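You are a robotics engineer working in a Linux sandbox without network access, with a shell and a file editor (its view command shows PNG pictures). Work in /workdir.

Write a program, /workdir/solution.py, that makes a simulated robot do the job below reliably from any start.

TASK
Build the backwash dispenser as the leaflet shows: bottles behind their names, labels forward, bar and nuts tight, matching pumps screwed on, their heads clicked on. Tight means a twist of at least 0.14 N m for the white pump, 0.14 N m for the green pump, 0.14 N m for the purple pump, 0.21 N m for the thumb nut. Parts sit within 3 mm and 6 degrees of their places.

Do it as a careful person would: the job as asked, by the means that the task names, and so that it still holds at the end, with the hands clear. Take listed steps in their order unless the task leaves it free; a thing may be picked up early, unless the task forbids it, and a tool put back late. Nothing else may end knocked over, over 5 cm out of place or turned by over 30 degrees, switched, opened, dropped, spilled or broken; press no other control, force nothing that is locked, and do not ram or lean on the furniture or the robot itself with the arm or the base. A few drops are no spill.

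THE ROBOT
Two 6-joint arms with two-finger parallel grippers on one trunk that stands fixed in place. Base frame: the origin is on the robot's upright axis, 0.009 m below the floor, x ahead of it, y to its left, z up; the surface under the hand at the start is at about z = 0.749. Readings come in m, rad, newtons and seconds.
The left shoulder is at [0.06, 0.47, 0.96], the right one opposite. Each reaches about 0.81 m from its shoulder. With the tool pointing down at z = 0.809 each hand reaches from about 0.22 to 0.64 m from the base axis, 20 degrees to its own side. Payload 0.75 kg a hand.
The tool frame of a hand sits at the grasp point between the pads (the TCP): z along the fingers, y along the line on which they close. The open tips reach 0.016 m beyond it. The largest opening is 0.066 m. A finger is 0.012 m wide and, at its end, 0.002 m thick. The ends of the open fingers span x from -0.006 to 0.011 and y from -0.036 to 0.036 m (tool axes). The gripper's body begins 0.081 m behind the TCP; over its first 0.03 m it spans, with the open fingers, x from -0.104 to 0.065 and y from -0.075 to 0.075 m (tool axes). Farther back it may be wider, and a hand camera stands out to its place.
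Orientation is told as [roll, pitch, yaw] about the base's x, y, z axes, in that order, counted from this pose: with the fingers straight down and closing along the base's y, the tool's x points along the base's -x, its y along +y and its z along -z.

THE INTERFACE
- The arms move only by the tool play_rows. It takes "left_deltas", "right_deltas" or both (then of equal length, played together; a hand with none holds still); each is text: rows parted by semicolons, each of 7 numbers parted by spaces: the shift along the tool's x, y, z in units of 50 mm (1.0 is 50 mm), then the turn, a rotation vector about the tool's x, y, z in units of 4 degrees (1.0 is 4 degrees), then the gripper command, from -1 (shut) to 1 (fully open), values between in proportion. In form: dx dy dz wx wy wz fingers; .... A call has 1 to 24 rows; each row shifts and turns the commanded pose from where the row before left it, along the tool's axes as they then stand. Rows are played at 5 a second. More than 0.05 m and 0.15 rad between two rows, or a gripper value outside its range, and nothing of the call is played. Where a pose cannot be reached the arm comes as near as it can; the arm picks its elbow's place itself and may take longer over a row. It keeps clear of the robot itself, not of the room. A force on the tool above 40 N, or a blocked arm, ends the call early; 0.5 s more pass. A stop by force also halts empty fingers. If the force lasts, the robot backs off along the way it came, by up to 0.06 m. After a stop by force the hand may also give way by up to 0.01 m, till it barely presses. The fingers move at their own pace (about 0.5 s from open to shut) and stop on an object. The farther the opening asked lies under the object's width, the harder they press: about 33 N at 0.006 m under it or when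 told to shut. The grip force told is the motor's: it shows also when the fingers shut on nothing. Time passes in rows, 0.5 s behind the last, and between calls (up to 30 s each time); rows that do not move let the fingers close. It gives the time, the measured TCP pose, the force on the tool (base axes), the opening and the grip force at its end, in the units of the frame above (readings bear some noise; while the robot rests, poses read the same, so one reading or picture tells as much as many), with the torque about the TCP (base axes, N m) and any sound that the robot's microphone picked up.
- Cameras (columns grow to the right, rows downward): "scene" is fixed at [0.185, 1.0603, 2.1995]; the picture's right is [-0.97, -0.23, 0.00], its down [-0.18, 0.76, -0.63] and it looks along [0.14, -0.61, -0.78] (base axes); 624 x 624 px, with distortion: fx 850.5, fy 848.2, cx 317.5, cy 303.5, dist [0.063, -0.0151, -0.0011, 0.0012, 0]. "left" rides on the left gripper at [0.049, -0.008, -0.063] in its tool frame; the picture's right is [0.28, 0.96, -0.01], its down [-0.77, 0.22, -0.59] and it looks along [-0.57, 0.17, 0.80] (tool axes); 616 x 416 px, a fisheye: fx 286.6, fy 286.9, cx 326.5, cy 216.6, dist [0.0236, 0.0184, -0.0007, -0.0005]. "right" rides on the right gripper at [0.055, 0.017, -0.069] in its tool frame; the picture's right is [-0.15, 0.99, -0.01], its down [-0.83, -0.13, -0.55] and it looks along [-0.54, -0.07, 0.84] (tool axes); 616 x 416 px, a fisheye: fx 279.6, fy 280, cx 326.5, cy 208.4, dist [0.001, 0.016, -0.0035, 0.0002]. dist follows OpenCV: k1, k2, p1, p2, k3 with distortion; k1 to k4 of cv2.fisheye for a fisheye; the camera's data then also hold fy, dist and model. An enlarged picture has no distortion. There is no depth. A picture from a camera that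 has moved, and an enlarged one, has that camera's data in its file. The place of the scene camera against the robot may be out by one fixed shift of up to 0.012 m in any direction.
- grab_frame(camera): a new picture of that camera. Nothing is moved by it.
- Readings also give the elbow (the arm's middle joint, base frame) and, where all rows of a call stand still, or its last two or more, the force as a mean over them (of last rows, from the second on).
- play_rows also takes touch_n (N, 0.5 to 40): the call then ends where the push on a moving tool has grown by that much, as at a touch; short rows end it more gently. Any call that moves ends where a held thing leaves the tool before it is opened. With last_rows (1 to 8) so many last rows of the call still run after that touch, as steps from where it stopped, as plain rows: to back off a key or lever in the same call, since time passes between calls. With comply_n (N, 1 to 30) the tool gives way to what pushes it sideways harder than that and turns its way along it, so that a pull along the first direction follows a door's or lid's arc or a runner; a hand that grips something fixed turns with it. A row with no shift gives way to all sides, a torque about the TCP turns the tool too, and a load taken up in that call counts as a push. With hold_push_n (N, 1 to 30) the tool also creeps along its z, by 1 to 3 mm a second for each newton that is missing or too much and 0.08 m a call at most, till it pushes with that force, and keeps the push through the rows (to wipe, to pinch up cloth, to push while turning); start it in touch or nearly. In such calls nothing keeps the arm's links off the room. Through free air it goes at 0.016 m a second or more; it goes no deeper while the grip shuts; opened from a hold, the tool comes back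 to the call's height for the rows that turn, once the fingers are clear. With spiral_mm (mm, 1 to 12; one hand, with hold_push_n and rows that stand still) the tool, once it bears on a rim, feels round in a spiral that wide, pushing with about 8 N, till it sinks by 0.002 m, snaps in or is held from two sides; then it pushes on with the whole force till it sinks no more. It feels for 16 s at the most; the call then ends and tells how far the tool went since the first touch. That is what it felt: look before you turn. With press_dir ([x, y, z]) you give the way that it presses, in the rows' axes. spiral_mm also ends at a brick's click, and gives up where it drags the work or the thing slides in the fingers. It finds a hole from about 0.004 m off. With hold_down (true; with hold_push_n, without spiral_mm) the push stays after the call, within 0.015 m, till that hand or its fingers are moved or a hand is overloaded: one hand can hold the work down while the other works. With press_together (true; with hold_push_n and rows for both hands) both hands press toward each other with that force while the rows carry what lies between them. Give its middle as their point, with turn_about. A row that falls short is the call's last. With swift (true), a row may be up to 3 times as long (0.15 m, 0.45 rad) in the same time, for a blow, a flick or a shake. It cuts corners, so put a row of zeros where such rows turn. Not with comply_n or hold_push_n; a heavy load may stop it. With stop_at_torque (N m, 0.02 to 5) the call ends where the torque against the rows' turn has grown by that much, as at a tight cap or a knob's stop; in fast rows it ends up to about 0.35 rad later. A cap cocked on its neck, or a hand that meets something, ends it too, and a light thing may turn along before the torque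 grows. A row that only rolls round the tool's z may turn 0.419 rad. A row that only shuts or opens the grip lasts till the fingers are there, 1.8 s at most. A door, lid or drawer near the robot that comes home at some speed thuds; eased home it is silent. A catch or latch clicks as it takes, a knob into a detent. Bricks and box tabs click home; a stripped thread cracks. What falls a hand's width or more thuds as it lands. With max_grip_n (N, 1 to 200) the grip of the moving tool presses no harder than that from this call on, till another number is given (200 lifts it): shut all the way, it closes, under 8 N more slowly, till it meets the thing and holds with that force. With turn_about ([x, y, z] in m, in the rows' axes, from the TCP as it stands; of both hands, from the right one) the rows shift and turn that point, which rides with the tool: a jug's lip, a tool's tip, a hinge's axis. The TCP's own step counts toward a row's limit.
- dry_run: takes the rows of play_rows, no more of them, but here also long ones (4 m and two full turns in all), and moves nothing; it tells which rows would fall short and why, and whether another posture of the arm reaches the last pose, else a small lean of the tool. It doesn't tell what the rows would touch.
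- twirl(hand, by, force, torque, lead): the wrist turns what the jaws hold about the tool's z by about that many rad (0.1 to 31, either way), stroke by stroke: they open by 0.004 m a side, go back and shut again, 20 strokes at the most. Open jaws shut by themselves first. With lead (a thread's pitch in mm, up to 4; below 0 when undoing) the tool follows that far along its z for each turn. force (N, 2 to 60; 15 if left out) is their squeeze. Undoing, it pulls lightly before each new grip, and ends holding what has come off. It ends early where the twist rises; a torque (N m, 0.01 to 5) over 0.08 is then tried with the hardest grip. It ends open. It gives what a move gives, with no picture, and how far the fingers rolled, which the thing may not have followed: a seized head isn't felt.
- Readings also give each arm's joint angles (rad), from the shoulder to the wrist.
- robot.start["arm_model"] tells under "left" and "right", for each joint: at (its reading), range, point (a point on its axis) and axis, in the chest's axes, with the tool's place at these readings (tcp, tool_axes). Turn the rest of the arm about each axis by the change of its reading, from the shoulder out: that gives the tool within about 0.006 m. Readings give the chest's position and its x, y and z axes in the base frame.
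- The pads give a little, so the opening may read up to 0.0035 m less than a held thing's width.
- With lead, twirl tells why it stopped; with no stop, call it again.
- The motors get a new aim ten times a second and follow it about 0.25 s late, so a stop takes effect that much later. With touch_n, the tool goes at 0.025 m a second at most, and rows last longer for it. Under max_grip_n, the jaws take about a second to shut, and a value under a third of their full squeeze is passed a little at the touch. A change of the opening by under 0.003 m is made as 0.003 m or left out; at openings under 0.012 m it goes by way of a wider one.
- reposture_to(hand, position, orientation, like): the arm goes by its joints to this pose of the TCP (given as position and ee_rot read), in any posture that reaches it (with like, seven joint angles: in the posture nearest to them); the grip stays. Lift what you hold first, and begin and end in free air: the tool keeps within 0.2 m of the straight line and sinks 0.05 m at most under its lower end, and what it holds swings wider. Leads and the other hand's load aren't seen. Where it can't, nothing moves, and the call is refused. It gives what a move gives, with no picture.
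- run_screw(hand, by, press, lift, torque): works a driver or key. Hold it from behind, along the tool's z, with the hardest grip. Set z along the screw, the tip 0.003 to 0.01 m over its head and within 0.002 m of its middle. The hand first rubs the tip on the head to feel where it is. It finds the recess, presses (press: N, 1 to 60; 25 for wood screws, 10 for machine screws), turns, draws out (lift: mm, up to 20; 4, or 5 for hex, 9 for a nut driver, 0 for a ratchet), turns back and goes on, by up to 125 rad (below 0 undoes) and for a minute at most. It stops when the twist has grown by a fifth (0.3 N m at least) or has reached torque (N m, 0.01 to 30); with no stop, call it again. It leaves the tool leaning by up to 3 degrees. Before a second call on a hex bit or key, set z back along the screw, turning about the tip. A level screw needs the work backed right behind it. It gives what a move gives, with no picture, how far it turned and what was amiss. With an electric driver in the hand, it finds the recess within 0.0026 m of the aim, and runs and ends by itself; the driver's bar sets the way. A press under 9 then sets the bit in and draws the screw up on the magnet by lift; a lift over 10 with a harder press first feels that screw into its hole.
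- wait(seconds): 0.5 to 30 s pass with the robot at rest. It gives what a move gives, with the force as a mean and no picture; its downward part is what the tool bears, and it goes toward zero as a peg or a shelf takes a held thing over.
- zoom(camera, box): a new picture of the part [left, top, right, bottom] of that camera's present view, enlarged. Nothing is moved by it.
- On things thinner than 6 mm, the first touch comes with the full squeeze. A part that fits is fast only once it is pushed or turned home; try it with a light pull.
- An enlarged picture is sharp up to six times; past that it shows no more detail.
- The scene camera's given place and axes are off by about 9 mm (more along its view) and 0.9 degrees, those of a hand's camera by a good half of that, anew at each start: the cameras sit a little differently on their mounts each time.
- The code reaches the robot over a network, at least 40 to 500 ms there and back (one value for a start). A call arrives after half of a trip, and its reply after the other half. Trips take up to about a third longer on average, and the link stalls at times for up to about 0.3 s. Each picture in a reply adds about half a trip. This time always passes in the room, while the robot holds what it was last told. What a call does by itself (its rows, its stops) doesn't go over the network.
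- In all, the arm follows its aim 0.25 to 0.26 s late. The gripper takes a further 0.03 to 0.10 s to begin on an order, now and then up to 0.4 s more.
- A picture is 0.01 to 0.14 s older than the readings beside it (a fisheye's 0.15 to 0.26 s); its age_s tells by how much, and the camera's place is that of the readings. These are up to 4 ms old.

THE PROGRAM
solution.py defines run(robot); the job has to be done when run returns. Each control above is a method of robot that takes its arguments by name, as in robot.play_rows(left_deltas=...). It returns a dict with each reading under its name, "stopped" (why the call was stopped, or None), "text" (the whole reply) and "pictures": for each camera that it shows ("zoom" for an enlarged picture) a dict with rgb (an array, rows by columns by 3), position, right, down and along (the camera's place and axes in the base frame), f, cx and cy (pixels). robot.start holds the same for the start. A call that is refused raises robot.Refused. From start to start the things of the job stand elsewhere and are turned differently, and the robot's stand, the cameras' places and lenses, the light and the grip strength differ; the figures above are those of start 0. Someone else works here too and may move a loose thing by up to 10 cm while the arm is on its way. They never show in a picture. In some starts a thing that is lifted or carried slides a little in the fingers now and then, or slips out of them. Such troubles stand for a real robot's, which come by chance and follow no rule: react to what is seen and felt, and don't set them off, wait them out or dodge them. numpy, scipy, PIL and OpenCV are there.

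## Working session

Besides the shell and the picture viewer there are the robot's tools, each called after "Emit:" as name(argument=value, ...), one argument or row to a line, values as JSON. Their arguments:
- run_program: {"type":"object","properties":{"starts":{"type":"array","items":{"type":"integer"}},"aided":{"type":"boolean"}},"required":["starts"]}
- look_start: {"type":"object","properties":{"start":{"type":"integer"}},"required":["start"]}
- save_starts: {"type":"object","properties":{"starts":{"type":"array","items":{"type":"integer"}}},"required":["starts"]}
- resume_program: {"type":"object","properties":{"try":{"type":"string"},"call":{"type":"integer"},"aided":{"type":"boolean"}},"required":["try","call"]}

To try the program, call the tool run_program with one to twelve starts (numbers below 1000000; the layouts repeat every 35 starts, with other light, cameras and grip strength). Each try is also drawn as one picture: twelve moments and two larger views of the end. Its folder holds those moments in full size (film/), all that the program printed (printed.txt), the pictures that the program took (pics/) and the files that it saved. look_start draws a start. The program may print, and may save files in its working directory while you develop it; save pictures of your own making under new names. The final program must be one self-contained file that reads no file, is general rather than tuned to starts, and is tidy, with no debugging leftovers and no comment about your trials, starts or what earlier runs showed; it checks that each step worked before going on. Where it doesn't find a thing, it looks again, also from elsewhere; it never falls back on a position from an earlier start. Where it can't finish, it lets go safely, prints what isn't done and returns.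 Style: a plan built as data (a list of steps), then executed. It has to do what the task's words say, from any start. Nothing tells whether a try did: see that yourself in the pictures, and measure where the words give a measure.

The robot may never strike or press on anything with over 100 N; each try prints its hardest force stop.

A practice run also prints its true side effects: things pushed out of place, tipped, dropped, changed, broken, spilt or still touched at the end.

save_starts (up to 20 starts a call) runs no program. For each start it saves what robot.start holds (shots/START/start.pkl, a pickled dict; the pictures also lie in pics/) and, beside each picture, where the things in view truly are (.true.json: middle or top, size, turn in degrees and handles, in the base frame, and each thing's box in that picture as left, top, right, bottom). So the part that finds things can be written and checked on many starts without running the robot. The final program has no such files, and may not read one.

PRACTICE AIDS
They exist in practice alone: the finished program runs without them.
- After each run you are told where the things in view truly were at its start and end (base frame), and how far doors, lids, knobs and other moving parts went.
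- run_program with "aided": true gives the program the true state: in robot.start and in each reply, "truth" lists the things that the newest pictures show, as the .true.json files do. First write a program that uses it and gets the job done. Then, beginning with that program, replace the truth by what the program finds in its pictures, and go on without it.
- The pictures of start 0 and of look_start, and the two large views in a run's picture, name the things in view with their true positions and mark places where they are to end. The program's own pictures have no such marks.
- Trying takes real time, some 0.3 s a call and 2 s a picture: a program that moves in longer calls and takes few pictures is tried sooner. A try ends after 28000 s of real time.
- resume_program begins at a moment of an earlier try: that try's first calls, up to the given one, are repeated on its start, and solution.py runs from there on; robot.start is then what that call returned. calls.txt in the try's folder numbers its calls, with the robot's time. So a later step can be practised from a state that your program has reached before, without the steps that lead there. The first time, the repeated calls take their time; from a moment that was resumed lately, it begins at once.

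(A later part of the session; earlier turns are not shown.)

```bash
cd /workdir && W=260 ./lg 047 80 400 500; sed -n 428,436p runs/047_start80/calls.txt | cut -c1-400; cat src/b_arm.py | sed -n 1,260p
```

```text
400 fit#40 base 0.74 [0.3 0.1 -0.3 0. 0. 2.2] [374.5 -33.1 732.6] y-99.0 t0.0 T[374 -33 793] y-99 t0
401 fit#41 purple bottle 0.81 [0.5 -0.2 0.4 -7.7 -0.6 -13.1] [364.2 -107.5 744.2] y-99.1 t0.3 T[363 -106 804] y-99 t0
401 seated purple bottle True [1.2 -1.7 -0.2 -5. -3.2 -3.2]
401 STEP 7 lay the locking bar on cpu39
401 pick bar left lean 0.1 cost 3.4 r 0.40->0.59 to [374.5 -33.1 833.7] y81.0 t0.0
407 fit#42 bar 0.90 [-0. -0.1 -0.6 0. 0. 0.4] [288.5 146.6 744.2] y95.0 t0.0 T[288 147 749] y95 t0
421 lower m12.0 1.2/21.5 0.1/19.4 0.2/16.6 1.9/14.6 0.8/14.2 2.8/12.0 0.7/12.4 1.3/12.0 0.6/10.3 0.5/8.3 0.3/5.4 0.4/3.9 1.2/3.7 3.4/3.6 F [1. -0.8 21.]
422 grasp w40.5 g22 [291.3 115.7 761.] T[288 144 749] y95 t0
425 MOVED bar rest [9. 0. 0.] yaw 1.0 tilt 0 since 407
425 fit#43 bar 0.86 [0.6 -3.9 0. -4.3 1.3 -4.9] [286.1 147.7 766.9] y94.7 t1.6 T[285 148 772] y94 t2
427 fit#44 base 0.59 [0.4 -0.3 -0.3 0. 0. -2.2] [374.9 -33.4 732.3] y-99.1 t0.0 T[374 -33 793] y-99 t0
428 fit#45 bar 0.86 [0.1 -0.1 -0.2 -1.4 2.1 -1.9] [269.5 95.5 895.5] y81.2 t0.4 T[269 97 901] y81 t1
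433 EXC Setback the hand can't go on
437 fit#46 bar 0.87 [-0.1 0.2 -0. 1.2 2.1 1.9] [288.6 143.5 785.8] y95.5 t0.9 T[288 144 791] y95 t1
446 lower m0.0 1.0/21.8 1.8/13.7 4.0/10.8 0.4/6.7 0.5/4.7 0.3/2.7 0.4/1.5 0.5/1.5 0.5/1.5 F [-1.7 3.9 10.6]
450 MOVED bar rest [-7. -4. 0.] yaw -2.0 tilt 0 since 437
450 fit#47 bar 0.89 [-3.9 -1.9 -0.1 0. 0. -6.2] [285.1 144.7 744.1] y94.8 t0.0 T[284 145 749] y95 t0
450 STEP 7 lay the locking bar on cpu40
450 pick bar left lean 0.2 cost 3.4 r 0.40->0.59 to [374.9 -33.4 833.4] y80.9 t0.0
454 fit#48 bar 0.90 [-0.2 -0.3 -0.2 0. 0. -0.3] [284.9 144.4 743.8] y94.8 t0.0 T[284 145 749] y95 t0
466 lower m12.0 0.5/22.6 1.0/18.2 0.6/16.9 0.4/14.7 0.3/13.5 1.3/11.0 0.8/10.2 0.5/9.3 0.3/7.9 0.1/4.3 0.7/1.5 0.4/-0.3 F [-4.4 6.3 3.8]
467 grasp w40.5 g23 [292.4 69. 756.5] T[286 146 749] y94 t0
470 fit#49 bar 0.88 [0.8 0.7 0.2 1.3 1.9 -4.4] [286.9 144.8 776.] y94.6 t0.3 T[286 145 781] y94 t0
473 fit#50 base 0.57 [0. -0.2 0.6 0. 0. -0.] [374.9 -33.6 732.9] y-99.1 t0.0 T[374 -33 793] y-99 t0
474 fit#51 bar 0.88 [-0.3 -0.5 -5.8 -71.9 16.9 3.4] [310.8 85.6 898.6] y81.2 t4.3 T[310 87 903] y81 t4
477 EXC Setback the hand can't go on
481 fit#52 bar 0.86 [-0.1 -0.2 -0.2 -2.6 2.2 0.5] [285.5 141.5 783.6] y95.1 t0.9 T[285 142 789] y95 t1
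492 lower m0.0 0.9/23.4 0.2/14.7 1.1/9.7 0.5/6.4 0.4/4.3 0.7/2.6 0.9/2.4 1.8/1.6 2.1/1.1 1.1/0.5 1.2/0.1 F [4.6 -7.3 12.2]
496 fit#53 bar 0.88 [0.1 0.5 0.1 0. 0. -0.5] [285.7 143.8 743.9] y94.6 t0.0 T[285 144 749] y94 t0
496 STEP 7 lay the locking bar on cpu42
496 pick bar left lean 0.2 cost 3.5 r 0.40->0.59 to [374.9 -33.6 834.] y80.9 t0.0
500 fit#54 bar 0.90 [-0.2 -0.8 -0. 0. 0. -0.8] [285.5 143. 743.9] y94.5 t0.0 T[285 144 749] y94 t0
428 651.5 s zoom
429 653.4 s play_rows
430 655.2 s play_rows
431 657.0 s play_rows
432 658.7 s play_rows
433 660.5 s play_rows
434 662.5 s play_rows
435 664.9 s play_rows
436 667.1 s play_rows


# ---------------------------------------------------------------- the arms

class Arm:
    """One arm. Poses are true ones: the readings corrected by the calibrated errors."""

    # joint zeros (6), camera shift (3) and turn (3), foot shift (3) and lean (2)
    ERROR_SPREAD = np.array([0.03, 0.015, 0.015, 0.06, 0.06, 0.06] + [0.005] * 3 + [0.006] * 3
                            + [0.004] * 3 + [0.008] * 2)
    LEAST_ELBOW = 0.22
    JOINT_MARGIN = 0.07

    def __init__(self, robot, hand):
        self.robot, self.hand = robot, hand
        self.chain = Chain(robot.start, hand)
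        self.shoulder = self.chain.shoulder
        self.errors = np.zeros(len(self.ERROR_SPREAD))
        self.fingers, self.last_opening = 1.0, FULL_OPENING
        self.lead = np.zeros(6)
        self.held, self.hold = None, None  # the thing in the fingers, and its pose in the tool's frame
        self.read(robot.start)
        self.camera = Camera(robot, hand, self)
        self.told_mount = inverse(self.chain.pose(self.q)) @ self.camera.told
        self.rest = tool_pose([-0.05, SIDE[hand] * 0.71, 1.06], SIDE[hand] * 2.0)  # in nobody's way

    def read(self, reply):
        hand = self.hand
        q = np.array(reply[hand + "_joint angles"])[JOINTS]
        told = frame(reply[hand + "_position"], Rotation.from_euler("xyz", reply[hand + "_ee_rot"]).as_matrix() @ DOWN)
        tool, jacobian = self.chain.jacobian(q)
        weight = np.array([5.0] * 3 + [1.0] * 3)
        a = jacobian * weight[:, None]
        self.q = q + np.linalg.solve(a.T @ a + np.eye(6), a.T @ (gap(tool, told) * weight))
        self.reply = reply
        self.width = reply[hand + "_gripper_width"]
        self.force = np.array(reply.get(hand + "_mean force", reply[hand + "_contact_force"]))
        return reply

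    def foot(self):
        """How the whole arm stands off its nominal place."""
        origin = frame(self.chain.points[0])
        return nudged(origin, np.append(self.errors[12:], 0.0)) @ inverse(origin)

    def pose_at(self, q):
        return self.foot() @ self.chain.pose(q + self.errors[:6])

    @property
    def pose(self):
        return self.pose_at(self.q)

    @property
    def mount(self):
        return nudged(self.told_mount, self.errors[6:12])

    @property
    def stick(self):
        """How far each joint's aim has to lead before the joint follows."""
        return np.array([0.003, 0.007 + 0.028 * self.distance(self.chain.pose(self.q)[:3, 3]), 0.008, 0.0015, 0.0015, 0.001])

    @property
    def hulls(self):
        """For the column, each link and the hand, points that span it."""
        joints = [self.shoulder - 0.1 * UP, *self.chain.links(self.q)[1][[1, 2, 4]], apply(self.pose, -0.03 * UP)]
        hand = apply(self.pose, CUBE * [0.09, 0.08, 0.045] + [-0.02, 0, -0.105])
        ball = 0.05 * unit(np.vstack([CUBE, STAR]))
        return [hand] + [np.vstack([a + ball, b + ball]) for a, b in zip(joints, joints[1:])]

    def distance(self, point):
        return norm(np.asarray(point)[..., :2] - self.shoulder[:2])

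    def outward(self, point):
        return bearing(np.asarray(point)[:2] - self.shoulder[:2])

    def strain(self, poses):
        """How ill each of many tool poses suits the arm: 0 at ease, 1 nearly stretched, infinite out of reach."""
        wrist = poses[..., :3, 3] - WRIST * poses[..., :3, 2] - self.shoulder
        stretch, out = norm(wrist), unit(wrist * [1, 1, 0])
        slope = (np.arcsin(wrist[..., 2] / stretch) - np.arccos(np.minimum(stretch / 0.606, 1)))[..., None]
        forearm = out * np.cos(slope) + UP * np.sin(slope)
        hinge = unit(np.cross(forearm, poses[..., :3, 2]))
        twist, pitch = angle_between(hinge, np.cross(UP, out)), angle_between(forearm, poses[..., :3, 2])
        roll = angle_between(hinge, poses[..., :3, 1])
        reached = (stretch > 0.22) & (stretch < 0.584) & (pitch > 0.2) & (pitch < 2.0) & (twist < 1.5) & (roll < 2.7)
        strain = (np.maximum(stretch - 0.5, 0) / 0.07) ** 2 + 0.02 * roll ** 2 + 0.2 * twist ** 2 / pitch
        return np.where(reached, strain + 2 * np.maximum(0.6 - pitch, 0), np.inf)

    def solve(self, goal, near=None):
        """Joint readings that put the tool at goal, well inside the arm's limits, or None."""
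        wrist = goal[:3, 3] - WRIST * goal[:3, 2]
        if not 0.17 < norm(wrist - self.shoulder) < 0.61:
            return None
        if near is None:
            swing = self.outward(wrist)
            roll = wrap(swing - bearing(goal[:, 1]) + np.pi / 2)
            near = np.array([-SIDE[self.hand] * swing, 0.5, 1.1, 0.0, 1.4, -SIDE[self.hand] * roll])
        q = self.chain.solve(inverse(self.foot()) @ goal, near + self.errors[:6])
        if q is None:
            return None
        q = q - self.errors[:6]
        q[5] = wrap(q[5])
        inside = np.all(q > self.chain.low + self.JOINT_MARGIN) and np.all(q < self.chain.high - self.JOINT_MARGIN)
        return q if inside and q[2] > self.LEAST_ELBOW and q[4] > 0.08 else None

    def drawn_in(self, pose, stretch=0.58):
        """The pose, shifted toward the shoulder as far as it takes to keep the wrist within stretch of it."""
        wrist = pose[:3, 3] - WRIST * pose[:3, 2] - self.shoulder
        excess = norm(wrist[:2]) - np.sqrt(max(stretch ** 2 - wrist[2] ** 2, 0.04))
        return shifted(pose, -max(excess, 0) * unit(wrist * [1, 1, 0]))

    def row(self, step):
        values = np.concatenate([step[:3, 3] / 0.05, np.degrees(rotvec(step[:3, :3])) / 4, [self.fingers]])
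        return " ".join("%.5f" % v for v in values)

    def play(self, steps, **options):
        """Play steps given in the tool's frame. True if all of them ran."""
        for first in range(0, len(steps), 24):
            rows = ";".join(self.row(step) for step in steps[first:first + 24])
            reply = self.read(self.robot.play_rows(**{self.hand + "_deltas": rows}, **options))
            if self.held and reply["stopped"]:
                self.read(self.robot.wait(seconds=1))
            if self.held and self.width < 0.012:
                thing, self.held = self.held, None
                raise Setback(f"the {thing} slipped out of the fingers", thing)
            if reply["stopped"] or "out of reach" in reply["text"]:
                return False
        return True

    def follow(self, poses, rest=0, **options):
        steps = []
        for a, b in zip(poses, poses[1:]):
            twist = gap(a, b)
            count = int(max(norm(twist[:3]) / 0.049, norm(twist[3:]) / 0.148)) + 1
            between = [nudged(a, twist * k / count) for k in range(count + 1)]
            steps += [inverse(c) @ d for c, d in zip(between, between[1:])]
        return self.play(steps + [np.eye(4)] * rest, **options)

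    def command(self, turns, **options):
        """Turn the joints' aims through the given offsets, and keep track of how far they lead the joints."""
        before = self.q
        done = self.follow([self.chain.pose(self.q + self.lead + turn) for turn in [0, *turns]], **options)
        self.lead = done * self.lead_after(turns[-1], self.q - before)
        return done

    def lead_after(self, asked, moved):
        """A joint that has moved is at the limit of its friction, whatever the sums say."""
        lead, limit = self.lead + asked - moved, 0.8 * self.stick * np.sign(moved)
        sure = np.clip(np.abs(moved) / 0.002 - 0.3, 0, 1) * (asked * moved > 0)
        return np.clip(lead + sure * (limit - lead), -self.stick, self.stick)

    def swing(self, route, pace=0.04):
        """Go through a list of joint postures, with a soft start and end."""
        route = np.array([self.q] + list(route))
        fine = np.vstack([np.linspace(a, b, 16, endpoint=False) for a, b in zip(route, route[1:])] + [route[-1:]])
        poses = [self.pose_at(q) for q in fine]
        twists = np.array([gap(a, b) for a, b in zip(poses, poses[1:])])
        rows = np.append(0, np.cumsum(np.maximum(norm(twists[:, :3]) / pace, norm(twists[:, 3:]) / 0.135) + 1e-9))
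        speed = np.array([0.3, 0.7] + [1.0] * max(0, int(np.ceil(rows[-1] - 2.3))) + [0.75, 0.4, 0.15])
        marks = np.cumsum(speed) * rows[-1] / speed.sum()
        turns = np.array([np.interp(marks, rows, fine[:, j]) for j in range(6)]).T - self.q
        lead, stick = self.lead, 0.6 * self.stick
        for turn, change in zip(turns, np.diff(turns, axis=0, prepend=0)):
            lead = np.clip(lead + 2 * change, -stick, stick)
            turn += lead - self.lead
        return self.command(turns, rest=1)

    def step(self, goal, pace=0.008):
        """One short move to goal through free air. Each joint's friction is taken up first."""
        target = self.chain.solve(inverse(self.foot()) @ goal, self.q + self.errors[:6])
        if target is None:
            return False
        turn = target - self.errors[:6] - self.q
        take_up = np.sign(turn) * np.maximum(0.85 * self.stick - np.sign(turn) * self.lead, 0)
        twist = gap(self.pose, goal)
        count = int(max(norm(twist[:3]) / pace, norm(twist[3:]) / 0.1)) + 1
        return self.command([take_up + turn * k / count for k in range(count + 1)])

    def glide(self, goal):
        """A straight move to goal, in steps that each make up for the errors of the last."""
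        start = self.pose
        twist = gap(start, goal)
        count = int(norm(twist[:3]) / 0.03) + 1
        for k in range(count):
            if not any(self.step(nudged(start, twist * (k + 1) / count)) for _ in range(2)):
                raise Setback("the hand can't go on")

    def nudge(self, key, shift):
        """A fine shift of the key point, which is given in the tool's frame.

        Rows that don't turn the tool are followed best, so this finds the one that, after friction, gives the shift.
        """
        tool, jacobian = self.chain.jacobian(self.q)
        by_joints = jacobian[:3] - skew(tool[:3, :3] @ key) @ jacobian[3:]
        by_shift = np.linalg.inv(self.chain.jacobian(self.q + self.lead)[1])[:, :3]
        asked, stick = np.zeros(3), 0.8 * self.stick
        for _ in range(40):
            lead = self.lead + by_shift @ asked
            free = lead - np.clip(lead, np.minimum(-stick, self.lead), np.maximum(stick, self.lead))
            asked += 0.5 * (shift - by_joints @ free) - 0.02 * asked
        return self.slide(asked)

    def lower(self, key, target, mouth, play):
        """Bring the key point down on target, and give the height above it at which it arrives or is held up.

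        From the height mouth down, the way is narrow: there the key point has to be within play of the plumb line.
        """
        unmet, waits = 0.0, 0
        off = target - apply(self.pose, key)
        for _ in range(70):
            over = -off[2] - mouth
            if off[2] > -0.0005 or self.force[2] > 10 or unmet > (0.012 if over > 0.005 else 0.006):
                break
            drop = np.clip(0.35 * over, 0.0015, 0.008) if over > -0.003 else min(0.003, 0.0005 - off[2])
            if 0 < over < 0.004 and norm(off[:2]) > play and waits < 6:
                drop, waits = 0.0002, waits + 1
            self.nudge(key, np.append(0.8 * off[:2], -drop))
            before, off = off, target - apply(self.pose, key)
            sunk = off[2] - before[2]
            unmet = max(unmet + drop - 2 * max(sunk, 0.0), 0.0)
        return -off[2]

    def feel_down(self, key):
        """Press down lightly and feel round for a hole. Gives how far the key point sinks."""
        before = apply(self.pose, key)
        self.play([np.eye(4)] * 4, hold_push_n=8, spiral_mm=4, press_dir=(-self.pose[2, :3]).tolist())
        self.lead = np.zeros(6)
        return (before - apply(self.pose, key))[2]

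    def slide(self, shift, pace=0.003, **options):
        """Shift the command without turning it."""
        before = self.q
        tool, jacobian = self.chain.jacobian(self.q + self.lead)
        count = int(norm(shift) / pace) + 1
        done = self.play([frame(shift @ tool[:3, :3] / count)] * count, **options)
        self.lead = done * self.lead_after(np.linalg.inv(jacobian)[:, :3] @ shift, self.q - before)
        return done

    def set_opening(self, width):
        self.fingers = float(np.clip(2 * width / FULL_OPENING - 1, -1, 1))
        self.last_opening = width or self.last_opening
        self.play([np.eye(4)] * 3)
        return self.width


def tool_pose(position, yaw, lean=0.0):
    """Fingers down at position, the camera facing along yaw, the fingers leaning that way by lean."""
    return frame(position, rot_z(yaw) @ rot([0, -lean, 0]) @ DOWN)


# ---------------------------------------------------------------- the cameras

# the corners of one finger in the tool's frame, y counted from its pad
FINGER = np.array([[-3, 0, 16.5], [9, 0, 16.5], [-3, 3, 16.5], [9, 3, 16.5], [-3, 0, 4], [9, 0, 4],
                   [-31, 6, -62], [31, 6, -50], [-31, 27, -80], [31, 24, -50], [-31, 8, -80]]) / 1000
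PLATE = CUBE * [0.245, 0.6, 0.015] + [-0.055, 0, 0.827]  # the one that the arms stand on


def sample(image, pixels):
    pixels = np.asarray(pixels, np.float32)
    flat = np.clip(pixels.reshape(len(pixels), -1, 2), -10, 2000)
```

```bash
cd /workdir && cat src/g_plan.py
```

```text
# ---------------------------------------------------------------- choosing grips, places and ways

# In millimetres: height of the pads' middle on the thing, how far the tips reach past it, width of the thing there,
# opening to come with. In radians: greatest lean of the tool, direction of the fingers' flat side on the thing and
# how far that may be off.
Grip = namedtuple("Grip", "height depth width opening lean facing sector")
GRIPS = {
    "bottle": Grip(108, 8, 22.3, 46, 0.7, 0, np.pi),
    "bar": Grip(3.5, 6.5, 41.2, 60, 0.6, 0, 0.01),
    "nut": Grip(8.5, 5.5, 25.2, 40, 0.8, 0, np.pi),
    "pump": Grip(9.5, 7, 30.3, 44, 1.1, 0, np.pi),
    "head": Grip(15, 9, 22.5, 40, 0.7, np.pi / 2, 0.7),
}
FALLEN_GRIPS = {
    "bottle": GRIPS["bottle"]._replace(height=58, depth=10, width=49.6, opening=72),
    "nut": GRIPS["nut"]._replace(depth=4),
    "pump": GRIPS["pump"],
    "head": GRIPS["head"]._replace(height=2.5, depth=3.5, width=19.5, opening=36),
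}
# Millimetres over its seat at which a thing is clear of everything, meets its host, has surely gone in,
# and comes to rest without screwing or pressing.
Descent = namedtuple("Descent", "clear mouth caught loose")
DESCENTS = {
    "bottle": Descent(130, 20, 10, 0),
    "bar": Descent(52, 27, 7, 0),
    "nut": Descent(42, 12, 9.8, 6.5),
    "pump": Descent(108, 13, 10.8, 7.5),
    "head": Descent(38, 9, 7.8, 5),
}
YAWS, LEANS = np.arange(48) * np.pi / 24, np.arange(12) / 10
ATTITUDES = np.array([[tool_pose([0, 0, 0], yaw, lean) for yaw in YAWS] for lean in LEANS])
BAR_HOLDS = np.arange(-3, 4) * 0.025
TURNED = (np.arange(len(YAWS))[:, None] + np.arange(len(YAWS))) % len(YAWS)
PAD, TIP = 0.003, 0.016  # the middle of the finger tips, along the tool's x and z
HOVER = 0.03
Leg = namedtuple("Leg", "arm grip goal cost")  # grip: the tool's pose in the thing's frame


def hand_balls(opening):
    """Balls that wrap the hand: middles in the tool's frame, and radii."""
    balls = [(3 + x * (6 + 23 * back), side * (500 * opening + 2 + y * 22 * back), 16 - 66 * back, 1 + 6 * back)
             for back in (0, 0.15, 0.35, 0.65, 1) for x, y in ((-1, 0.3), (0, 1), (1, 0.3)) for side in (-1, 1)]
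    balls += [(x, y, -85, 20) for x in (-12, 12) for y in range(-60, 61, 30)]
    balls += [(55, y, -77, 17) for y in (-10, 10)] + [(x, 0, -117, 34) for x in (-95, -50, 25)]
    balls += [(0, 0, z, 48) for z in (-125, -165, -205)]
    return np.array(balls) / 1000


def clearance(poses, balls, things, table):
    """The least room between the balls, carried to each of the poses, and the things or the table."""
    middles = carried(poses, balls[:, :3])
    distances = middles[..., 2] - table
    for thing in things:
        distances = np.minimum(distances, thing.distance(middles))
    return np.min(distances - balls[:, 3], -1)


def grip_for(thing):
    return (FALLEN_GRIPS if thing.has_fallen else GRIPS)[thing.kind]


def opening_for(thing):
    return min(grip_for(thing).opening * thing.size / 1000, FULL_OPENING)


def grips_on(thing, attitudes=ATTITUDES):
    """The tool's pose in the thing's frame, for each attitude. The bar can also be taken off its middle."""
    grip = grip_for(thing)
    grips = frame([0, 0, grip.height * thing.size / 1000]) @ attitudes @ frame([-PAD, 0, grip.depth / 1000 - TIP])
    return np.vstack([frame([x, 0, 0]) @ grips[:7] for x in BAR_HOLDS]) if thing.kind == "bar" else grips


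def tool_costs(rig, thing, tools, rise, obstacles=None, extra=0.0):
    """For each arm, how ill each tool pose serves to take or put the thing. Without obstacles, only the reach counts."""
    raised = frame(UP * rise) @ tools
    costs = np.array([0.7 * arm.strain(tools) + 0.3 * arm.strain(raised) for arm in rig.arms])
    lean = angle_between(tools[..., :3, 2], -UP)
    costs += np.where(lean < LEANS[-1] + 0.03, lean ** 2, np.inf) + extra
    usable = np.isfinite(costs).any(0)
    if obstacles is not None:
        way = np.array([frame(UP * height) for height in (0.005, min(rise, HOVER))])[:, None] @ tools[usable]
        balls = hand_balls(opening_for(thing))
        table = rig.bench.height + np.where(balls[:, 2] > -0.02, -0.008, 0.005)  # only the finger tips may graze it
        room = clearance(way, balls, obstacles, table).min(0)
        costs[:, usable] += np.where(room > 0, 4 * np.maximum(1 - room / 0.008, 0) ** 2, np.inf)
    return costs


def grip_costs(rig, thing, pose, rise, obstacles=None):
    """How ill each grip (arm, lean, yaw) suits the thing when it stands at pose."""
    grip, grips = GRIPS[thing.kind], grips_on(thing)
    off, lean = np.abs(wrap(YAWS - grip.facing, np.pi)) / grip.sector, angle_between(grips[..., :3, 2], -UP)
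    extra = np.where((off <= 1) & (lean < grip.lean + 0.01), 0.2 * off ** 2 * (grip.sector < 1), np.inf)
    if thing.kind == "bar":
        extra += (grips[..., 0, 3] / 0.06) ** 2 + 2 * np.maximum(lean - 0.3, 0)
    return tool_costs(rig, thing, pose @ grips, rise, obstacles, extra)


def cheapest_legs(first, second):
    """For each turn of the thing on its way, the least cost of one grip that serves both ends."""
    return (first[:, :, None] + second[:, :, TURNED]).min((0, 1, 3))


def best_leg(rig, thing, first, second, goal, turn):
    costs = first + second[:, :, TURNED[turn]]
    hand, lean, yaw = np.unravel_index(costs.argmin(), costs.shape)
    return Leg(rig.arms[hand], grips_on(thing)[lean, yaw], goal @ frame(axes=rot_z(YAWS[turn])), costs.min())


def alike_turns(thing):
    """The turns with which the thing sits equally well in its seat."""
    return np.arange(0, len(YAWS), {"nut": 1, "pump": 1, "bar": len(YAWS) // 2}.get(thing.kind, len(YAWS)))


def descent_of(thing):
    return Descent(*np.array(DESCENTS[thing.kind]) * thing.size / 1000)


def seat_rise(thing):
    return descent_of(thing).clear


def lift_of(thing):
    """How far the thing has to rise straight up from where it is."""
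    if thing.is_over_seat:
        return max(seat_rise(thing) - gap(thing.seat, thing.pose)[2], HOVER)
    return 0.1 * thing.size if thing.kind == "pump" and not thing.has_fallen else HOVER


def pick_costs(rig, thing):
    return grip_costs(rig, thing, thing.pose, lift_of(thing), rig.bench.but(thing))


def direct_leg(rig, thing, seat):
    """The best single grip that takes the thing from where it is to its seat."""
    first, last = pick_costs(rig, thing), grip_costs(rig, thing, seat, seat_rise(thing), rig.bench.but(thing))
    turns = alike_turns(thing)
    return best_leg(rig, thing, first, last, seat, turns[cheapest_legs(first, last)[turns].argmin()])


class Floor:
    """A map of the table in which each cell tells, bit by bit, which things are near. The last bit is the table's edge."""

    CELL = 0.004
    CORNER = np.array([0.0, -0.8])

    def __init__(self, bench, margins, edge_margin):
        places = self.CORNER + self.CELL * np.stack(np.indices((240, 400)), -1)
        self.bits = ((bench.in_from_edge(places) < edge_margin) | (places[..., 0] < 0.22)) << len(margins)
        for bit, (thing, margin) in enumerate(margins.items()):
            for height in (0.005, 0.016):
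                self.bits |= (thing.distance(np.insert(places, 2, bench.height + height, -1)) < margin) << bit

    def under(self, points):
        """The bits that any point in each set of points has."""
        cells = np.clip((points[..., :2] - self.CORNER) / self.CELL + 0.5, 0, np.array(self.bits.shape) - 1).astype(int)
        return np.bitwise_or.reduce(self.bits[cells[..., 0], cells[..., 1]], -1)


def footprint(thing):
    """Points some 2 cm apart that cover the thing as seen from above, in its own frame."""
    points = thing.shape.edges(10 * UP) * [thing.size, thing.size, 0]
    points = points[np.argsort(-norm(points))]
    return points[np.unique(np.round(points / 0.022), axis=0, return_index=True)[1]]


def staging_leg(rig, thing, seat, keep_clear=()):
    """The best way to a free place on the table from which one grip takes the thing to its seat."""
    bench = rig.bench
    others = bench.but(thing)
    small = thing.kind in ("nut", "head")
    margins = {other: 0.06 if small and other.kind in ("base", "bottle", "stand", "leaflet") else 0.025 for other in others}
    margins.update({ghost: 0.03 for ghost in keep_clear})
    margins.update({ghost: 0.07 for ghost in keep_clear[-1:] if small})
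    floor = Floor(bench, margins, 0.015)
    first, last = pick_costs(rig, thing), grip_costs(rig, thing, seat, seat_rise(thing), None if keep_clear else others)
    last = last[:, :, TURNED[alike_turns(thing)]].min(2)
    outlines = np.array([footprint(thing) @ rot_z(yaw).T for yaw in YAWS])

    def rated(place, obstacles=None):
        free = floor.under(place + outlines) == 0
        if not free.any():
            return np.inf, None
        middle = grip_costs(rig, thing, frame(place), HOVER, obstacles)
        costs = np.where(free, cheapest_legs(first, middle) + np.minimum(cheapest_legs(last, middle), 20), np.inf)
        way = norm(place - thing.place) + norm(place - seat[:3, 3])
        return costs.min() + way, best_leg(rig, thing, first, middle, frame(place), costs.argmin())

    places = sorted(bench.places(0.025), key=lambda place: rated(place)[0])
    for first_place in range(0, 60, 6):
        cost, leg = min((rated(place, others) for place in places[first_place:first_place + 6]), key=lambda entry: entry[0])
        if np.isfinite(cost):
            return leg._replace(cost=cost)
    return Leg(None, None, None, np.inf)


def roomy_places(rig, thing):
    """Places on the table that are far from all else, and handy for the arm that is nearest to the thing."""
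    bench = rig.bench
    places = bench.places(0.04)
    room = np.min([bench.in_from_edge(places)] + [other.distance(places + UP * 0.01) for other in bench.but(thing)], 0)
    stretch = np.maximum(rig.nearest_arm(thing.place).distance(places) - 0.5, 0)
    return places[np.argsort(0.5 * stretch + 0.05 * norm(places - thing.place) - room)[:9]]


def tipping_legs(rig, thing, turn, tilts):
    """Ways to tip a fallen thing about the line on which the fingers close, to each tilt that it can rest with.

    The tilts rise from 0. Each way's cost includes that of the further ways that it takes to get the thing upright.
    """
    others, places = rig.bench.but(thing), roomy_places(rig, thing)
    body = np.insert(thing.shape.edges(np.ones(3))[::5] * thing.size, 3, 0.01, 1)
    grips = grips_on(thing, np.array([tool_pose([0, 0, 0], side - turn, lean)
                                      for side in (0, np.pi) for lean in np.arange(-np.pi, np.pi, 0.05)]))
    first, onward = tool_costs(rig, thing, thing.pose @ grips, HOVER, others), None
    for tilt in tilts:
        stance, rise = resting(thing.kind, thing.size, turn, tilt), HOVER
        goals = np.array([frame(place, rot_z(yaw)) @ stance for place in places for yaw in YAWS[::3]])
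        goals = goals[(clearance(goals, body, others, 0) > 0) & (rig.bench.in_from_edge((goals @ grips[0])[:, :3, 3]) > 0.03)]
        if thing.kind == "pump" and tilt == 0:  # it can stand only in its seat
            goals, rise = np.array([thing.seat @ frame(axes=rot_z(yaw)) for yaw in YAWS]), seat_rise(thing)
        if not len(goals):
            return
        costs = tool_costs(rig, thing, goals[:, None] @ grips, rise, others)
        costs += (5 + (costs + onward).min((0, 2)) if tilt else norm(goals[:, :3, 3] - thing.seat[:3, 3]))[:, None]
        onward, costs = costs.min(1, keepdims=True), costs + first[:, None]
        hand, goal, grip = np.unravel_index(costs.argmin(), costs.shape)
        yield Leg(rig.arms[hand], grips[grip], goals[goal], costs.min())


def righting_leg(rig, thing):
    """The first of the ways that get a fallen thing upright."""
    kind = KINDS[thing.kind]
    tilts = sorted({0} | {tilt for _, tilt in kind.falls if tilt < tilt_of(thing.pose) + 0.7})
    if tilts[-1] < 2:
        turns = [-bearing(-thing.pose[2])]
    else:
        turns = [turn for turn, tilt in kind.falls if tilt < 2] if kind.period else YAWS[:24:6]
    legs = [leg for turn in turns for leg in tipping_legs(rig, thing, turn, tilts) if np.isfinite(leg.cost)]
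    if not legs:
        raise Setback(f"no grip gets at the fallen {thing}", thing)
    return min(legs, key=lambda leg: leg.cost)


STATIONS = np.array([-POST, -PITCH, 0, PITCH, POST]) / (2 * POST) + 0.5  # from one post to the other
MOVING_PRICE = {"nut": 0.8, "head": 0.8, "bottle": 1.2, "bar": 3.0}
Pull = namedtuple("Pull", "end start goal")  # which post, from where to where


def base_faults(rig, posts, limit):
    """For each pair of post places, by how much it misses what the arms need, and what it costs them."""
    stations = posts[:, None, 0] + STATIONS[:, None] * (posts[:, None, 1] - posts[:, None, 0])
    reach = {arm: arm.distance(stations) for arm in rig.arms}
    upright = np.minimum(*reach.values())
    along = 0.075 * unit(posts[:, 1] - posts[:, 0])
    pump_arm, bottle_arm, bar_arm = (rig.nearest_arm(rig.bench.all(kind)[0].place) for kind in ("pump", "bottle", "bar"))
    bar_wrist = np.minimum(bar_arm.distance(stations[:, 2] + along), bar_arm.distance(stations[:, 2] - along))
    missing = np.maximum(upright - limit, 0).sum(1) + np.maximum(reach[pump_arm][:, 1:4] - 0.655, 0).sum(1)
    cost = 12 * np.maximum(upright - 0.52, 0).sum(1) + np.clip((bar_wrist - 0.54) / 0.1, 0, 1) * 20 \
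        + np.clip((reach[pump_arm] - 0.62) / 0.07, 0, 1).sum(1) * 1.5 \
        + np.clip((reach[bottle_arm][:, 1:4] - 0.63) / 0.05, 0, 1).sum(1) * 1.5
    return missing, cost


def towed(posts, ends, shifts):
    """Both posts along pulls on one of them. The other post trails like a trailer's axle."""
    which = np.arange(len(posts))
    head, tail = posts[which, ends] @ [1, 1j], posts[which, 1 - ends] @ [1, 1j]
    shift = (shifts @ [1, 1j])[:, None] * np.linspace(0.125, 1, 8)
    length = np.abs(head - tail)[:, None]
    slant = 2 * np.arctan(np.tan(np.angle((head - tail)[:, None] / shift) / 2) * np.exp(-np.abs(shift) / length))
    head = head[:, None] + shift
    pair = np.stack([head, head - length * np.exp(1j * (np.angle(shift) + slant))], -1)
    pair = np.where(ends[:, None, None] == 0, pair, pair[..., ::-1])
    return np.stack([pair.real, pair.imag], -1)


def can_tow(arm, starts, shifts):
    """Roughly, whether the arm can hold a post all along each pull with a finger behind it."""
    ends = np.stack([starts, starts + shifts])
    out, way = unit(ends.mean(0) - arm.shoulder[:2]), unit(shifts)
    along = np.sum(out * way, -1)[:, None]
    out = unit(unit(out - along * way) + np.clip(along, -0.5, 0) * way)
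    return (arm.distance(ends).max(0) < 0.555) | (arm.distance(ends - 0.12 * out).max(0) < 0.56)


def base_between(base, posts):
    return Thing("base", frame([*posts.mean(0), base.pose[2, 3]], rot_z(bearing(posts[1] - posts[0]))), base.size)


def plan_pulls(rig, chance):
    """Pulls that bring the base where each nut and pump can be turned from straight above.

    Gives the pulls, the things that are in their way, and the base along that way.
    """
    bench, base = rig.bench, rig.bench.base
    posts = base.outer([[-POST / 1000, 0, 0], [POST / 1000, 0, 0]])[None, :, :2]
    rim = footprint(base)
    here = np.vstack([apply(base.pose, rim + UP * height) for height in (0.005, 0.016)])
    others = [thing for thing in bench.but(base) if thing.kind not in ("pump", "stud")]
    margins = {thing: min(0.02, thing.distance(here).min() - 0.004) for thing in others}
    on_the_way = Floor(bench, margins, min(0.003, bench.in_from_edge(here).min() - 0.004))
    at_the_end = Floor(bench, {t: 0.055 if t.kind in ("nut", "head") else m for t, m in margins.items()}, 0.0)
    prices = np.array([MOVING_PRICE.get(thing.kind, 1000) for thing in others] + [1000])

    def touched(floor, pairs):
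        along = unit(pairs[..., 1, :] - pairs[..., 0, :])
        axes = np.stack([along, along[..., ::-1] * [-1, 1]], -2)
        middles = pairs.mean(-2).reshape(len(pairs), -1, 2)
        return np.bitwise_or.reduce([floor.under(middles + (point @ axes).reshape(middles.shape)) for point in rim[:, :2]])

    def price(bits):
        return (bits[:, None] >> np.arange(len(prices)) & 1) @ prices

    spent, bits, stories, best = np.zeros(1), np.zeros(1, int), [()], (500, None, None)
    for count in range(6):
        missing, cost = base_faults(rig, posts, 0.547 if count else 0.556)
        in_the_way = bits | touched(at_the_end, posts)
        total = spent + cost + price(in_the_way) + 1000 * (missing > 0)
        if total.min() < best[0]:
            best = total.min(), stories[total.argmin()], in_the_way[total.argmin()]
        promise = spent + 0.5 * cost + price(bits) + 12 * missing
        order = [k for k in np.argsort(promise) if spent[k] + price(bits[k:k + 1])[0] + 1 < best[0]]
        if not order:
            break
        distinct = np.sort(np.unique(np.round(posts[order] / 0.035), axis=0, return_index=True)[1])[:150]
        parents = chance.choice(np.array(order)[distinct], 24000)
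        ends = chance.integers(2, size=len(parents))
        shifts = unit(chance.normal(size=(len(parents), 2))) * (0.012 + 0.29 * chance.random((len(parents), 1)) ** 1.5)
        starts = posts[parents, ends]
        held = np.any([can_tow(arm, starts, shifts) for arm in rig.arms], axis=0)
        steady = np.sum(shifts * unit(posts[parents, 1 - ends] - starts), -1) < 0.09
        parents, ends, shifts, starts = (values[held & steady] for values in (parents, ends, shifts, starts))
        ways = towed(posts[parents], ends, shifts)
        posts, spent, bits = ways[:, -1], spent[parents] + 1 + 3 * norm(shifts), bits[parents] | touched(on_the_way, ways)
        stories = [stories[parent] + ((Pull(end, start, start + shift), way),)
                   for parent, end, start, shift, way in zip(parents, ends, starts, shifts, ways)]
    _, story, in_the_way = best
    if story is None:
        raise Failed("there is no way to draw the base within reach")
    ghosts = [base] + [base_between(base, pair) for _, way in story for pair in way]
    return [pull for pull, _ in story], [thing for bit, thing in enumerate(others) if in_the_way >> bit & 1], ghosts
```

```bash
cd /workdir && sed -n 118,122p runs/047_start80/log.txt | cut -c1-700; grep -n -B3 "can't go on" runs/047_start86/log.txt | cut -c1-500 | head -24; cat dev/log.py
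```

```text
425/648   fit#43 bar 0.86  [ 0.6 -3.9  0.  -4.3  1.3 -4.9] [286.1 147.7 766.9] y94.7 t1.6 T[285 148 772] y94 t2
427/651   fit#44 base 0.59  [ 0.4 -0.3 -0.3  0.   0.  -2.2] [374.9 -33.4 732.3] y-99.1 t0.0 T[374 -33 793] y-99 t0
428/651   fit#45 bar 0.86  [ 0.1 -0.1 -0.2 -1.4  2.1 -1.9] [269.5  95.5 895.5] y81.2 t0.4 T[269  97 901] y81 t1
433/660 EXC Setback the hand can't go on
437/667   fit#46 bar 0.87  [-0.1  0.2 -0.   1.2  2.1  1.9] [288.6 143.5 785.8] y95.5 t0.9 T[288 144 791] y95 t1
102-374/504   fit#38 bar 0.89  [-1.3 -0.5  0.1  3.7  1.6 -8.1] [285.3 213.3 789. ] y101.4 t0.1 T[290 212 791] y102 t0
103-377/511   fit#39 base 0.55  [ 0.8 -0.4  0.5  0.   0.   4.9] [361.1 -58.4 745.7] y145.7 t0.0 T[365 -58 804] y146 t0
104-378/511   fit#40 bar 0.84  [-0.5  0.  -0.3 -2.2 -1.1  0.6] [394.4  67.6 911. ] y-34.5 t0.2 T[399  68 913] y-35 t0
105:379/513 EXC Setback the hand can't go on
--
130-465/628   fit#55 bar 0.89  [-0.4  0.7 -0.   5.   0.5  2.2] [287.4 212.6 787.6] y101.2 t0.3 T[292 212 790] y101 t0
131-469/637   fit#56 base 0.57  [ 0.1 -0.5 -0.2  0.   0.   2.2] [361.  -58.2 746.6] y145.8 t0.0 T[365 -58 804] y146 t0
132-470/637   fit#57 bar 0.86  [-0.3  0.1 -0.  -1.1 -0.6  1.7] [392.6  69.7 905. ] y-34.6 t0.7 T[397  70 907] y-35 t1
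133:471/639 EXC Setback the hand can't go on
--
142-507/680   fit#61 bar 0.89  [-0.1 -0.6  0.8  2.5  1.   1.1] [290.8 208.1 789.4] y100.4 t0.5 T[295 207 792] y101 t0
143-510/687   fit#62 base 0.58  [ 0.3 -0.5 -0.1  0.   0.   0.8] [361.3 -58.7 746.4] y145.8 t0.0 T[365 -58 804] y146 t0
144-511/687   fit#63 bar 0.87  [-0.3  0.  -0.2 -2.1 -1.2  0.6] [391.3  68.3 913.5] y-34.7 t0.1 T[395  69 916] y-35 t0
145:512/688 EXC Setback the hand can't go on
--
154-548/729   fit#67 bar 0.87  [-0.5  0.7 -0.   5.6  1.9 -2.1] [289.4 206.  789.1] y99.4 t0.3 T[294 205 791] y99 t0
155-551/736   fit#68 base 0.55  [-0.4  0.  -0.   0.   0.   0.7] [360.9 -58.6 746.4] y145.9 t0.0 T[365 -58 804] y146 t0
156-552/736   fit#69 bar 0.87  [-0.2  0.1 -0.3 -1.  -1.3  1.2] [393.2  69.5 914.8] y-33.9 t0.3 T[397  70 917] y-34 t1
157:553/738 EXC Setback the hand can't go on


# ======================= dev only
import pickle,os,re,time,glob,traceback
np.set_printoptions(precision=1,suppress=True,linewidth=220)
LOG=open('log.txt','w',buffering=1); G=dict(n=0,t=0,pic=0,rig=None,truth={},im=0,trace=None)
def log(*a): print('%d/%.0f'%(G['n'],G['t']),*a,file=LOG)
def start_no(): return int(re.search(r'start(\d+)',os.getcwd()).group(1))
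def txt(r): return ' | '.join(l for l in r['text'].split('\n') if l and not re.match(r'(left|right)[_ ]|chest|t:|stops so far',l))
LAST={}; TRAIL=[]
def watch():
    TRAIL.append((G['n'],G['truth']))
    for t in G['truth']:
        n=t['name']; c=np.array(t['centre'])
        if n=='thumb nut':
            L=LAST.setdefault(n,[])
            if not any(norm(c-x)<.005 for x in L):
                if len(L)>=2 and G.get('busy')!='nut': log('   MOVED nut',c*1e3,t['tilt'])
                L.append(c)
            continue
        b=G.get('busy','?').split()
        if n in LAST and norm(c-LAST[n][0])>.005 and not(b[0] in n and n.endswith(b[-1])): log('   MOVED',n,(c-LAST[n][0])*1e3,'yaw',t['yaw']-LAST[n][1],'tilt',t['tilt'],'since',LAST[n][2])
        LAST[n]=c,t['yaw'],G['n']
class Spy:
    def __init__(s,r): s.r=r; s.start=r.start
    def __getattr__(s,k):
        f=getattr(s.r,k)
        if k=='Refused': return f
        def g(**kw):
            G['n']+=1; r=f(**kw); G['t']=r.get('t',G['t'])
            if k in('play_rows','wait') and txt(r): log('   !!',txt(r)[:230])
            if 'truth' in r: T=r['truth']; G['truth']=T['things'] if isinstance(T,dict) else T
            if 'truth' in r and k=='zoom': watch()
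            return r
        return g
def tr(thing):
    c=[t for t in G['truth'] if (thing.colour or '') in t['name'] and t['name'].endswith(thing.kind)]
    if not c or thing.pose is None: return ''
    t=min(c,key=lambda t:norm(np.array(t['centre'])-thing.place)); return 'T%s y%d t%d'%(np.int_(np.array(t['centre'])*1e3),t['yaw'],t['tilt'])
def ps(P): return '%s y%.1f t%.1f'%(P[:3,3]*1e3,np.degrees(yaw_of(P)),np.degrees(tilt_of(P)))
def overlay(v,thing,others,size=420):
    im=np.ascontiguousarray((255*(v.rgb[...,::-1]/255.)**.8).astype(np.uint8)); k=size/im.shape[0]; im=cv2.resize(im,None,fx=k,fy=k,interpolation=cv2.INTER_AREA)
    for x in (outline(thing,v,others)[0]+.5)*k-.5: cv2.circle(im,tuple((x*16).astype(int)),18,(0,0,255),-1,cv2.LINE_AA,4)
    return im
_fit=fit
def fit(thing,views,spread,others=()):
    s=_fit(thing,views,spread,others); G['fit']=(s,thing,others); return s
def patch(o,name):
    old=getattr(o,name) if o else globals()[name]
    def deco(f):
        w=lambda *a,**k:f(old,*a,**k)
        setattr(o,name,w) if o else globals().__setitem__(name,w)
    return deco
@patch(Bench,'refit')
def _(old,self,thing,views,spread,*a,**k):
    P=thing.pose; ok=old(self,thing,views,spread,*a,**k); s,t,others=G['fit']; G['im']+=1
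    log('  fit#%d'%G['im'],thing,'%.2f'%s,'' if ok else 'NO',gap(P,t.pose)*1e3,ps(t.pose),tr(thing))
    try: cv2.imwrite('f%03d.jpg'%G['im'],np.hstack([overlay(v,t,others) for v in views[:3]]))
    except Exception as e: log('overlay',e)
    return ok
@patch(Arm,'nudge')
def _(old,self,key,shift,*a,**k):
    r=old(self,key,shift,*a,**k)
    if G['trace'] is not None: e=(apply(self.pose,key)-G['target'])*1e3; G['trace'].append('%.1f/%.1f'%(norm(e[:2]),e[2]))
    return r
@patch(Arm,'lower')
def _(old,self,key,target,mouth,*a,**k):
    e=(apply(self.pose,key)-target)*1e3; G['trace']=['%.1f/%.1f'%(norm(e[:2]),e[2])]; G['target']=target
    try: return old(self,key,target,mouth,*a,**k)
    finally: log('  lower m%.1f'%(mouth*1e3),*G['trace'],'F',self.force); G['trace']=None
@patch(Rig,'route')
def _(old,self,arm,goal):
    r=old(self,arm,goal)
    if G.get('routes'): log('  route',arm.hand,*[np.int_(arm.pose_at(q)[:3,3]*1e3) for q in r])
    return r
@patch(Rig,'survey')
def _(old,self,*parts):
    log(' look_for',*map(str,parts)); P={t:t.pose for t in self.bench.parts}
    try: return old(self,*parts)
    finally:
        for t in self.bench.parts:
            if t.pose is not None and t.kind!='stud' and (P[t] is None or np.abs(P[t]-t.pose)[:3,3].max()>.003): log('   found',t,ps(t.pose),'s%.3f'%t.size)
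@patch(None,'pick')
def _(old,rig,thing,leg):
    G['busy']='?'; T=thing.pose@leg.grip; log(' pick',thing,leg.arm.hand,'lean %.1f cost %.1f'%(np.pi-tilt_of(T),leg.cost),'r %.2f->%.2f'%(leg.arm.distance(thing.place),leg.arm.distance(leg.goal[:3,3])),'to',ps(leg.goal)); return old(rig,thing,leg)
@patch(None,'grasp')
def _(old,arm,thing):
    G['busy']=str(thing)
    try: return old(arm,thing)
    finally: log('  grasp w%.1f g%.0f'%(arm.width*1e3,arm.reply[arm.hand+'_grasp_force']),arm.pose[:3,3]*1e3,tr(thing))
@patch(None,'is_seated')
def _(old,rig,arm,thing,*a):
    r=old(rig,arm,thing,*a); log('  seated',thing,r,seat_offset(thing)*1e3); return r
@patch(None,'roll')
def _(old,arm,angle,*a,**k):
    q=arm.q[5]; r=old(arm,angle,*a,**k); m=arm.reply[arm.hand+'_wrist_torque'][2]
    if arm.held: log('  yawfix %.1f'%(angle*1e3))
    if angle>1: log('  roll %.2f M%.2f'%(abs(arm.q[5]-q),m),arm.pose[:3,3]*1e3)
    G.setdefault('felt',[]).append(m); return r
@patch(None,'twist_up')
def _(old,*a):
    G['felt']=[]; r=old(*a); log('  twist',*G['felt']); return r
@patch(None,'tow')
def _(old,rig,pull): G['busy']='base'; log(' tow',pull.end,pull.start*1e3,pull.goal*1e3); return old(rig,pull)
@patch(None,'colours_of_names')
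def _(old,base,side,views,things):
    r=old(base,side,views,things); log('  names',side,[greenness(p,views,things) for p in name_plates(base,side)],r)
    im=views[-1].rgb[...,::-1].copy()
    for x in views[-1].project(name_plates(base,side).reshape(-1,3)): cv2.circle(im,tuple(x.astype(int)),1,(0,0,255),-1)
    cv2.imwrite('names%d.jpg'%side,im); return r
RAW=[]
@patch(Arm,'lead_after')
def _(old,self,asked,moved): RAW.append((G['n'],self.hand=='left',*self.q,*asked,*moved,*self.force)); return old(self,asked,moved)
@patch(Arm,'slide')
def _(old,self,shift,pace=.003,**k):
    P=self.pose; r=old(self,shift,pace,**k)
    if pace>.005 and self.fingers<-.9 and not self.held: log('   pull',shift*1e3,gap(P,self.pose)[:3]*1e3,'F',self.force,'w%.1f'%(self.width*1e3))
    return r
@patch(None,'is_home')
def _(old,rig,arm,thing,*a):
    r=old(rig,arm,thing,*a); log('  home',thing,r,seat_offset(thing)*1e3); return r
@patch(None,'recover')
def _(old,rig):
    try: return old(rig)
    except Exception as e: log('EXC in recover',type(e).__name__,e); raise
def checkpoint(rig,k):
    B=rig.bench
    D=dict(k=k,n=G['n'],arms=[(a.errors,a.told_mount,a.lead,a.fingers) for a in rig.arms],scene=rig.scene.errors,B=(B.height,B.size,B.edges),
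      fix={n:(t.pose,t.size,t.shape.__dict__) for n,t in B.fixtures.items()},parts=[{**t.__dict__,'shape':None,'host':t.host and B.parts.index(t.host)} for t in B.parts])
    pickle.dump(D,open('/workdir/cache/ck/%d_%.1f.pkl'%(start_no(),G['t']),'wb'))
@patch(Rig,'__init__')
def _(old,rig,robot):
    old(rig,robot); G['rig']=rig; D=G.get('ck')
    if D:
        B=rig.bench
        for a,x in zip(rig.arms,D['arms']): a.errors,a.told_mount,a.lead,a.fingers=x
        rig.scene.errors=D['scene']; B.height,B.size,B.edges=D['B']; B.missing=[]
        for n,(P,s,d) in D['fix'].items(): sh=Shape(); sh.__dict__.update(d); B.fixtures[n]=Thing(n,P,s,sh)
        for t,d in zip(B.parts,D['parts']): t.__dict__.update({**d,'shape':t.shape,'host':None if d['host'] is None else B.parts[d['host']]})
def judge(robot):
    T=robot.grab_frame(camera='scene').get('truth')
    if not T: return
    T=G['truth']; b=[t for t in T if t['name']=='dispenser base'][0]; s=b['size'][0]/.31; B=frame(b['centre'][:2]+[b['foot_top_z'][0]],rot_z(np.radians(b['yaw'])))
    for t in sorted(T,key=lambda t:t['name'].split()[-1]):
        k=t['name'].split()[-1]; top={'bottle':130,'bar':109,'nut':122.7,'pump':151.2,'head':163.7}.get(k)
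        if top: p=apply(inverse(B),t['centre'][:2]+[t['foot_top_z'][1]])*1e3/s; log('J',t['name'],p-[0,0,top],'%d'%wrap(t['yaw']-b['yaw'],360),t['tilt'])
_run=run
def run(robot):
    robot=Spy(robot); k0=0; G['t']=robot.start['t']
    if robot.start['t']>1:
        f=min(glob.glob('/workdir/cache/ck/%d_*.pkl'%start_no()),key=lambda f:abs(float(f.split('_')[-1][:-4])-robot.start['t']))
        G['ck']=pickle.load(open(f,'rb')); k0=G['ck']['k']; G['n']=G['ck']['n']; log('resume',f)
        robot.start={**robot.start,**robot.wait(seconds=.5)}
        robot.start['pictures']={c:robot.grab_frame(camera=c)['pictures'][c] for c in HANDS+('scene',)}
    def wrapped(k,st):
        def f(rig,*a):
            if k<k0 or k>=G.get('stop',99): return
            if k and not any(x.held for x in rig.arms) and not rig.bench.missing: checkpoint(rig,k)
            log('STEP',k,st.text,'cpu%.0f'%time.process_time())
            try: return st.action(rig,*a)
            except Exception as e: log('EXC',type(e).__name__,e); raise
        return st._replace(action=f)
    PLAN[:]=[wrapped(k,st) for k,st in enumerate(PLAN)]
    try: _run(robot)
    except Exception: log(traceback.format_exc()); print(traceback.format_exc()[-300:])
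    judge(robot); np.save('raw.npy',np.array(RAW)); pickle.dump(TRAIL,open('trail.pkl','wb'))
```

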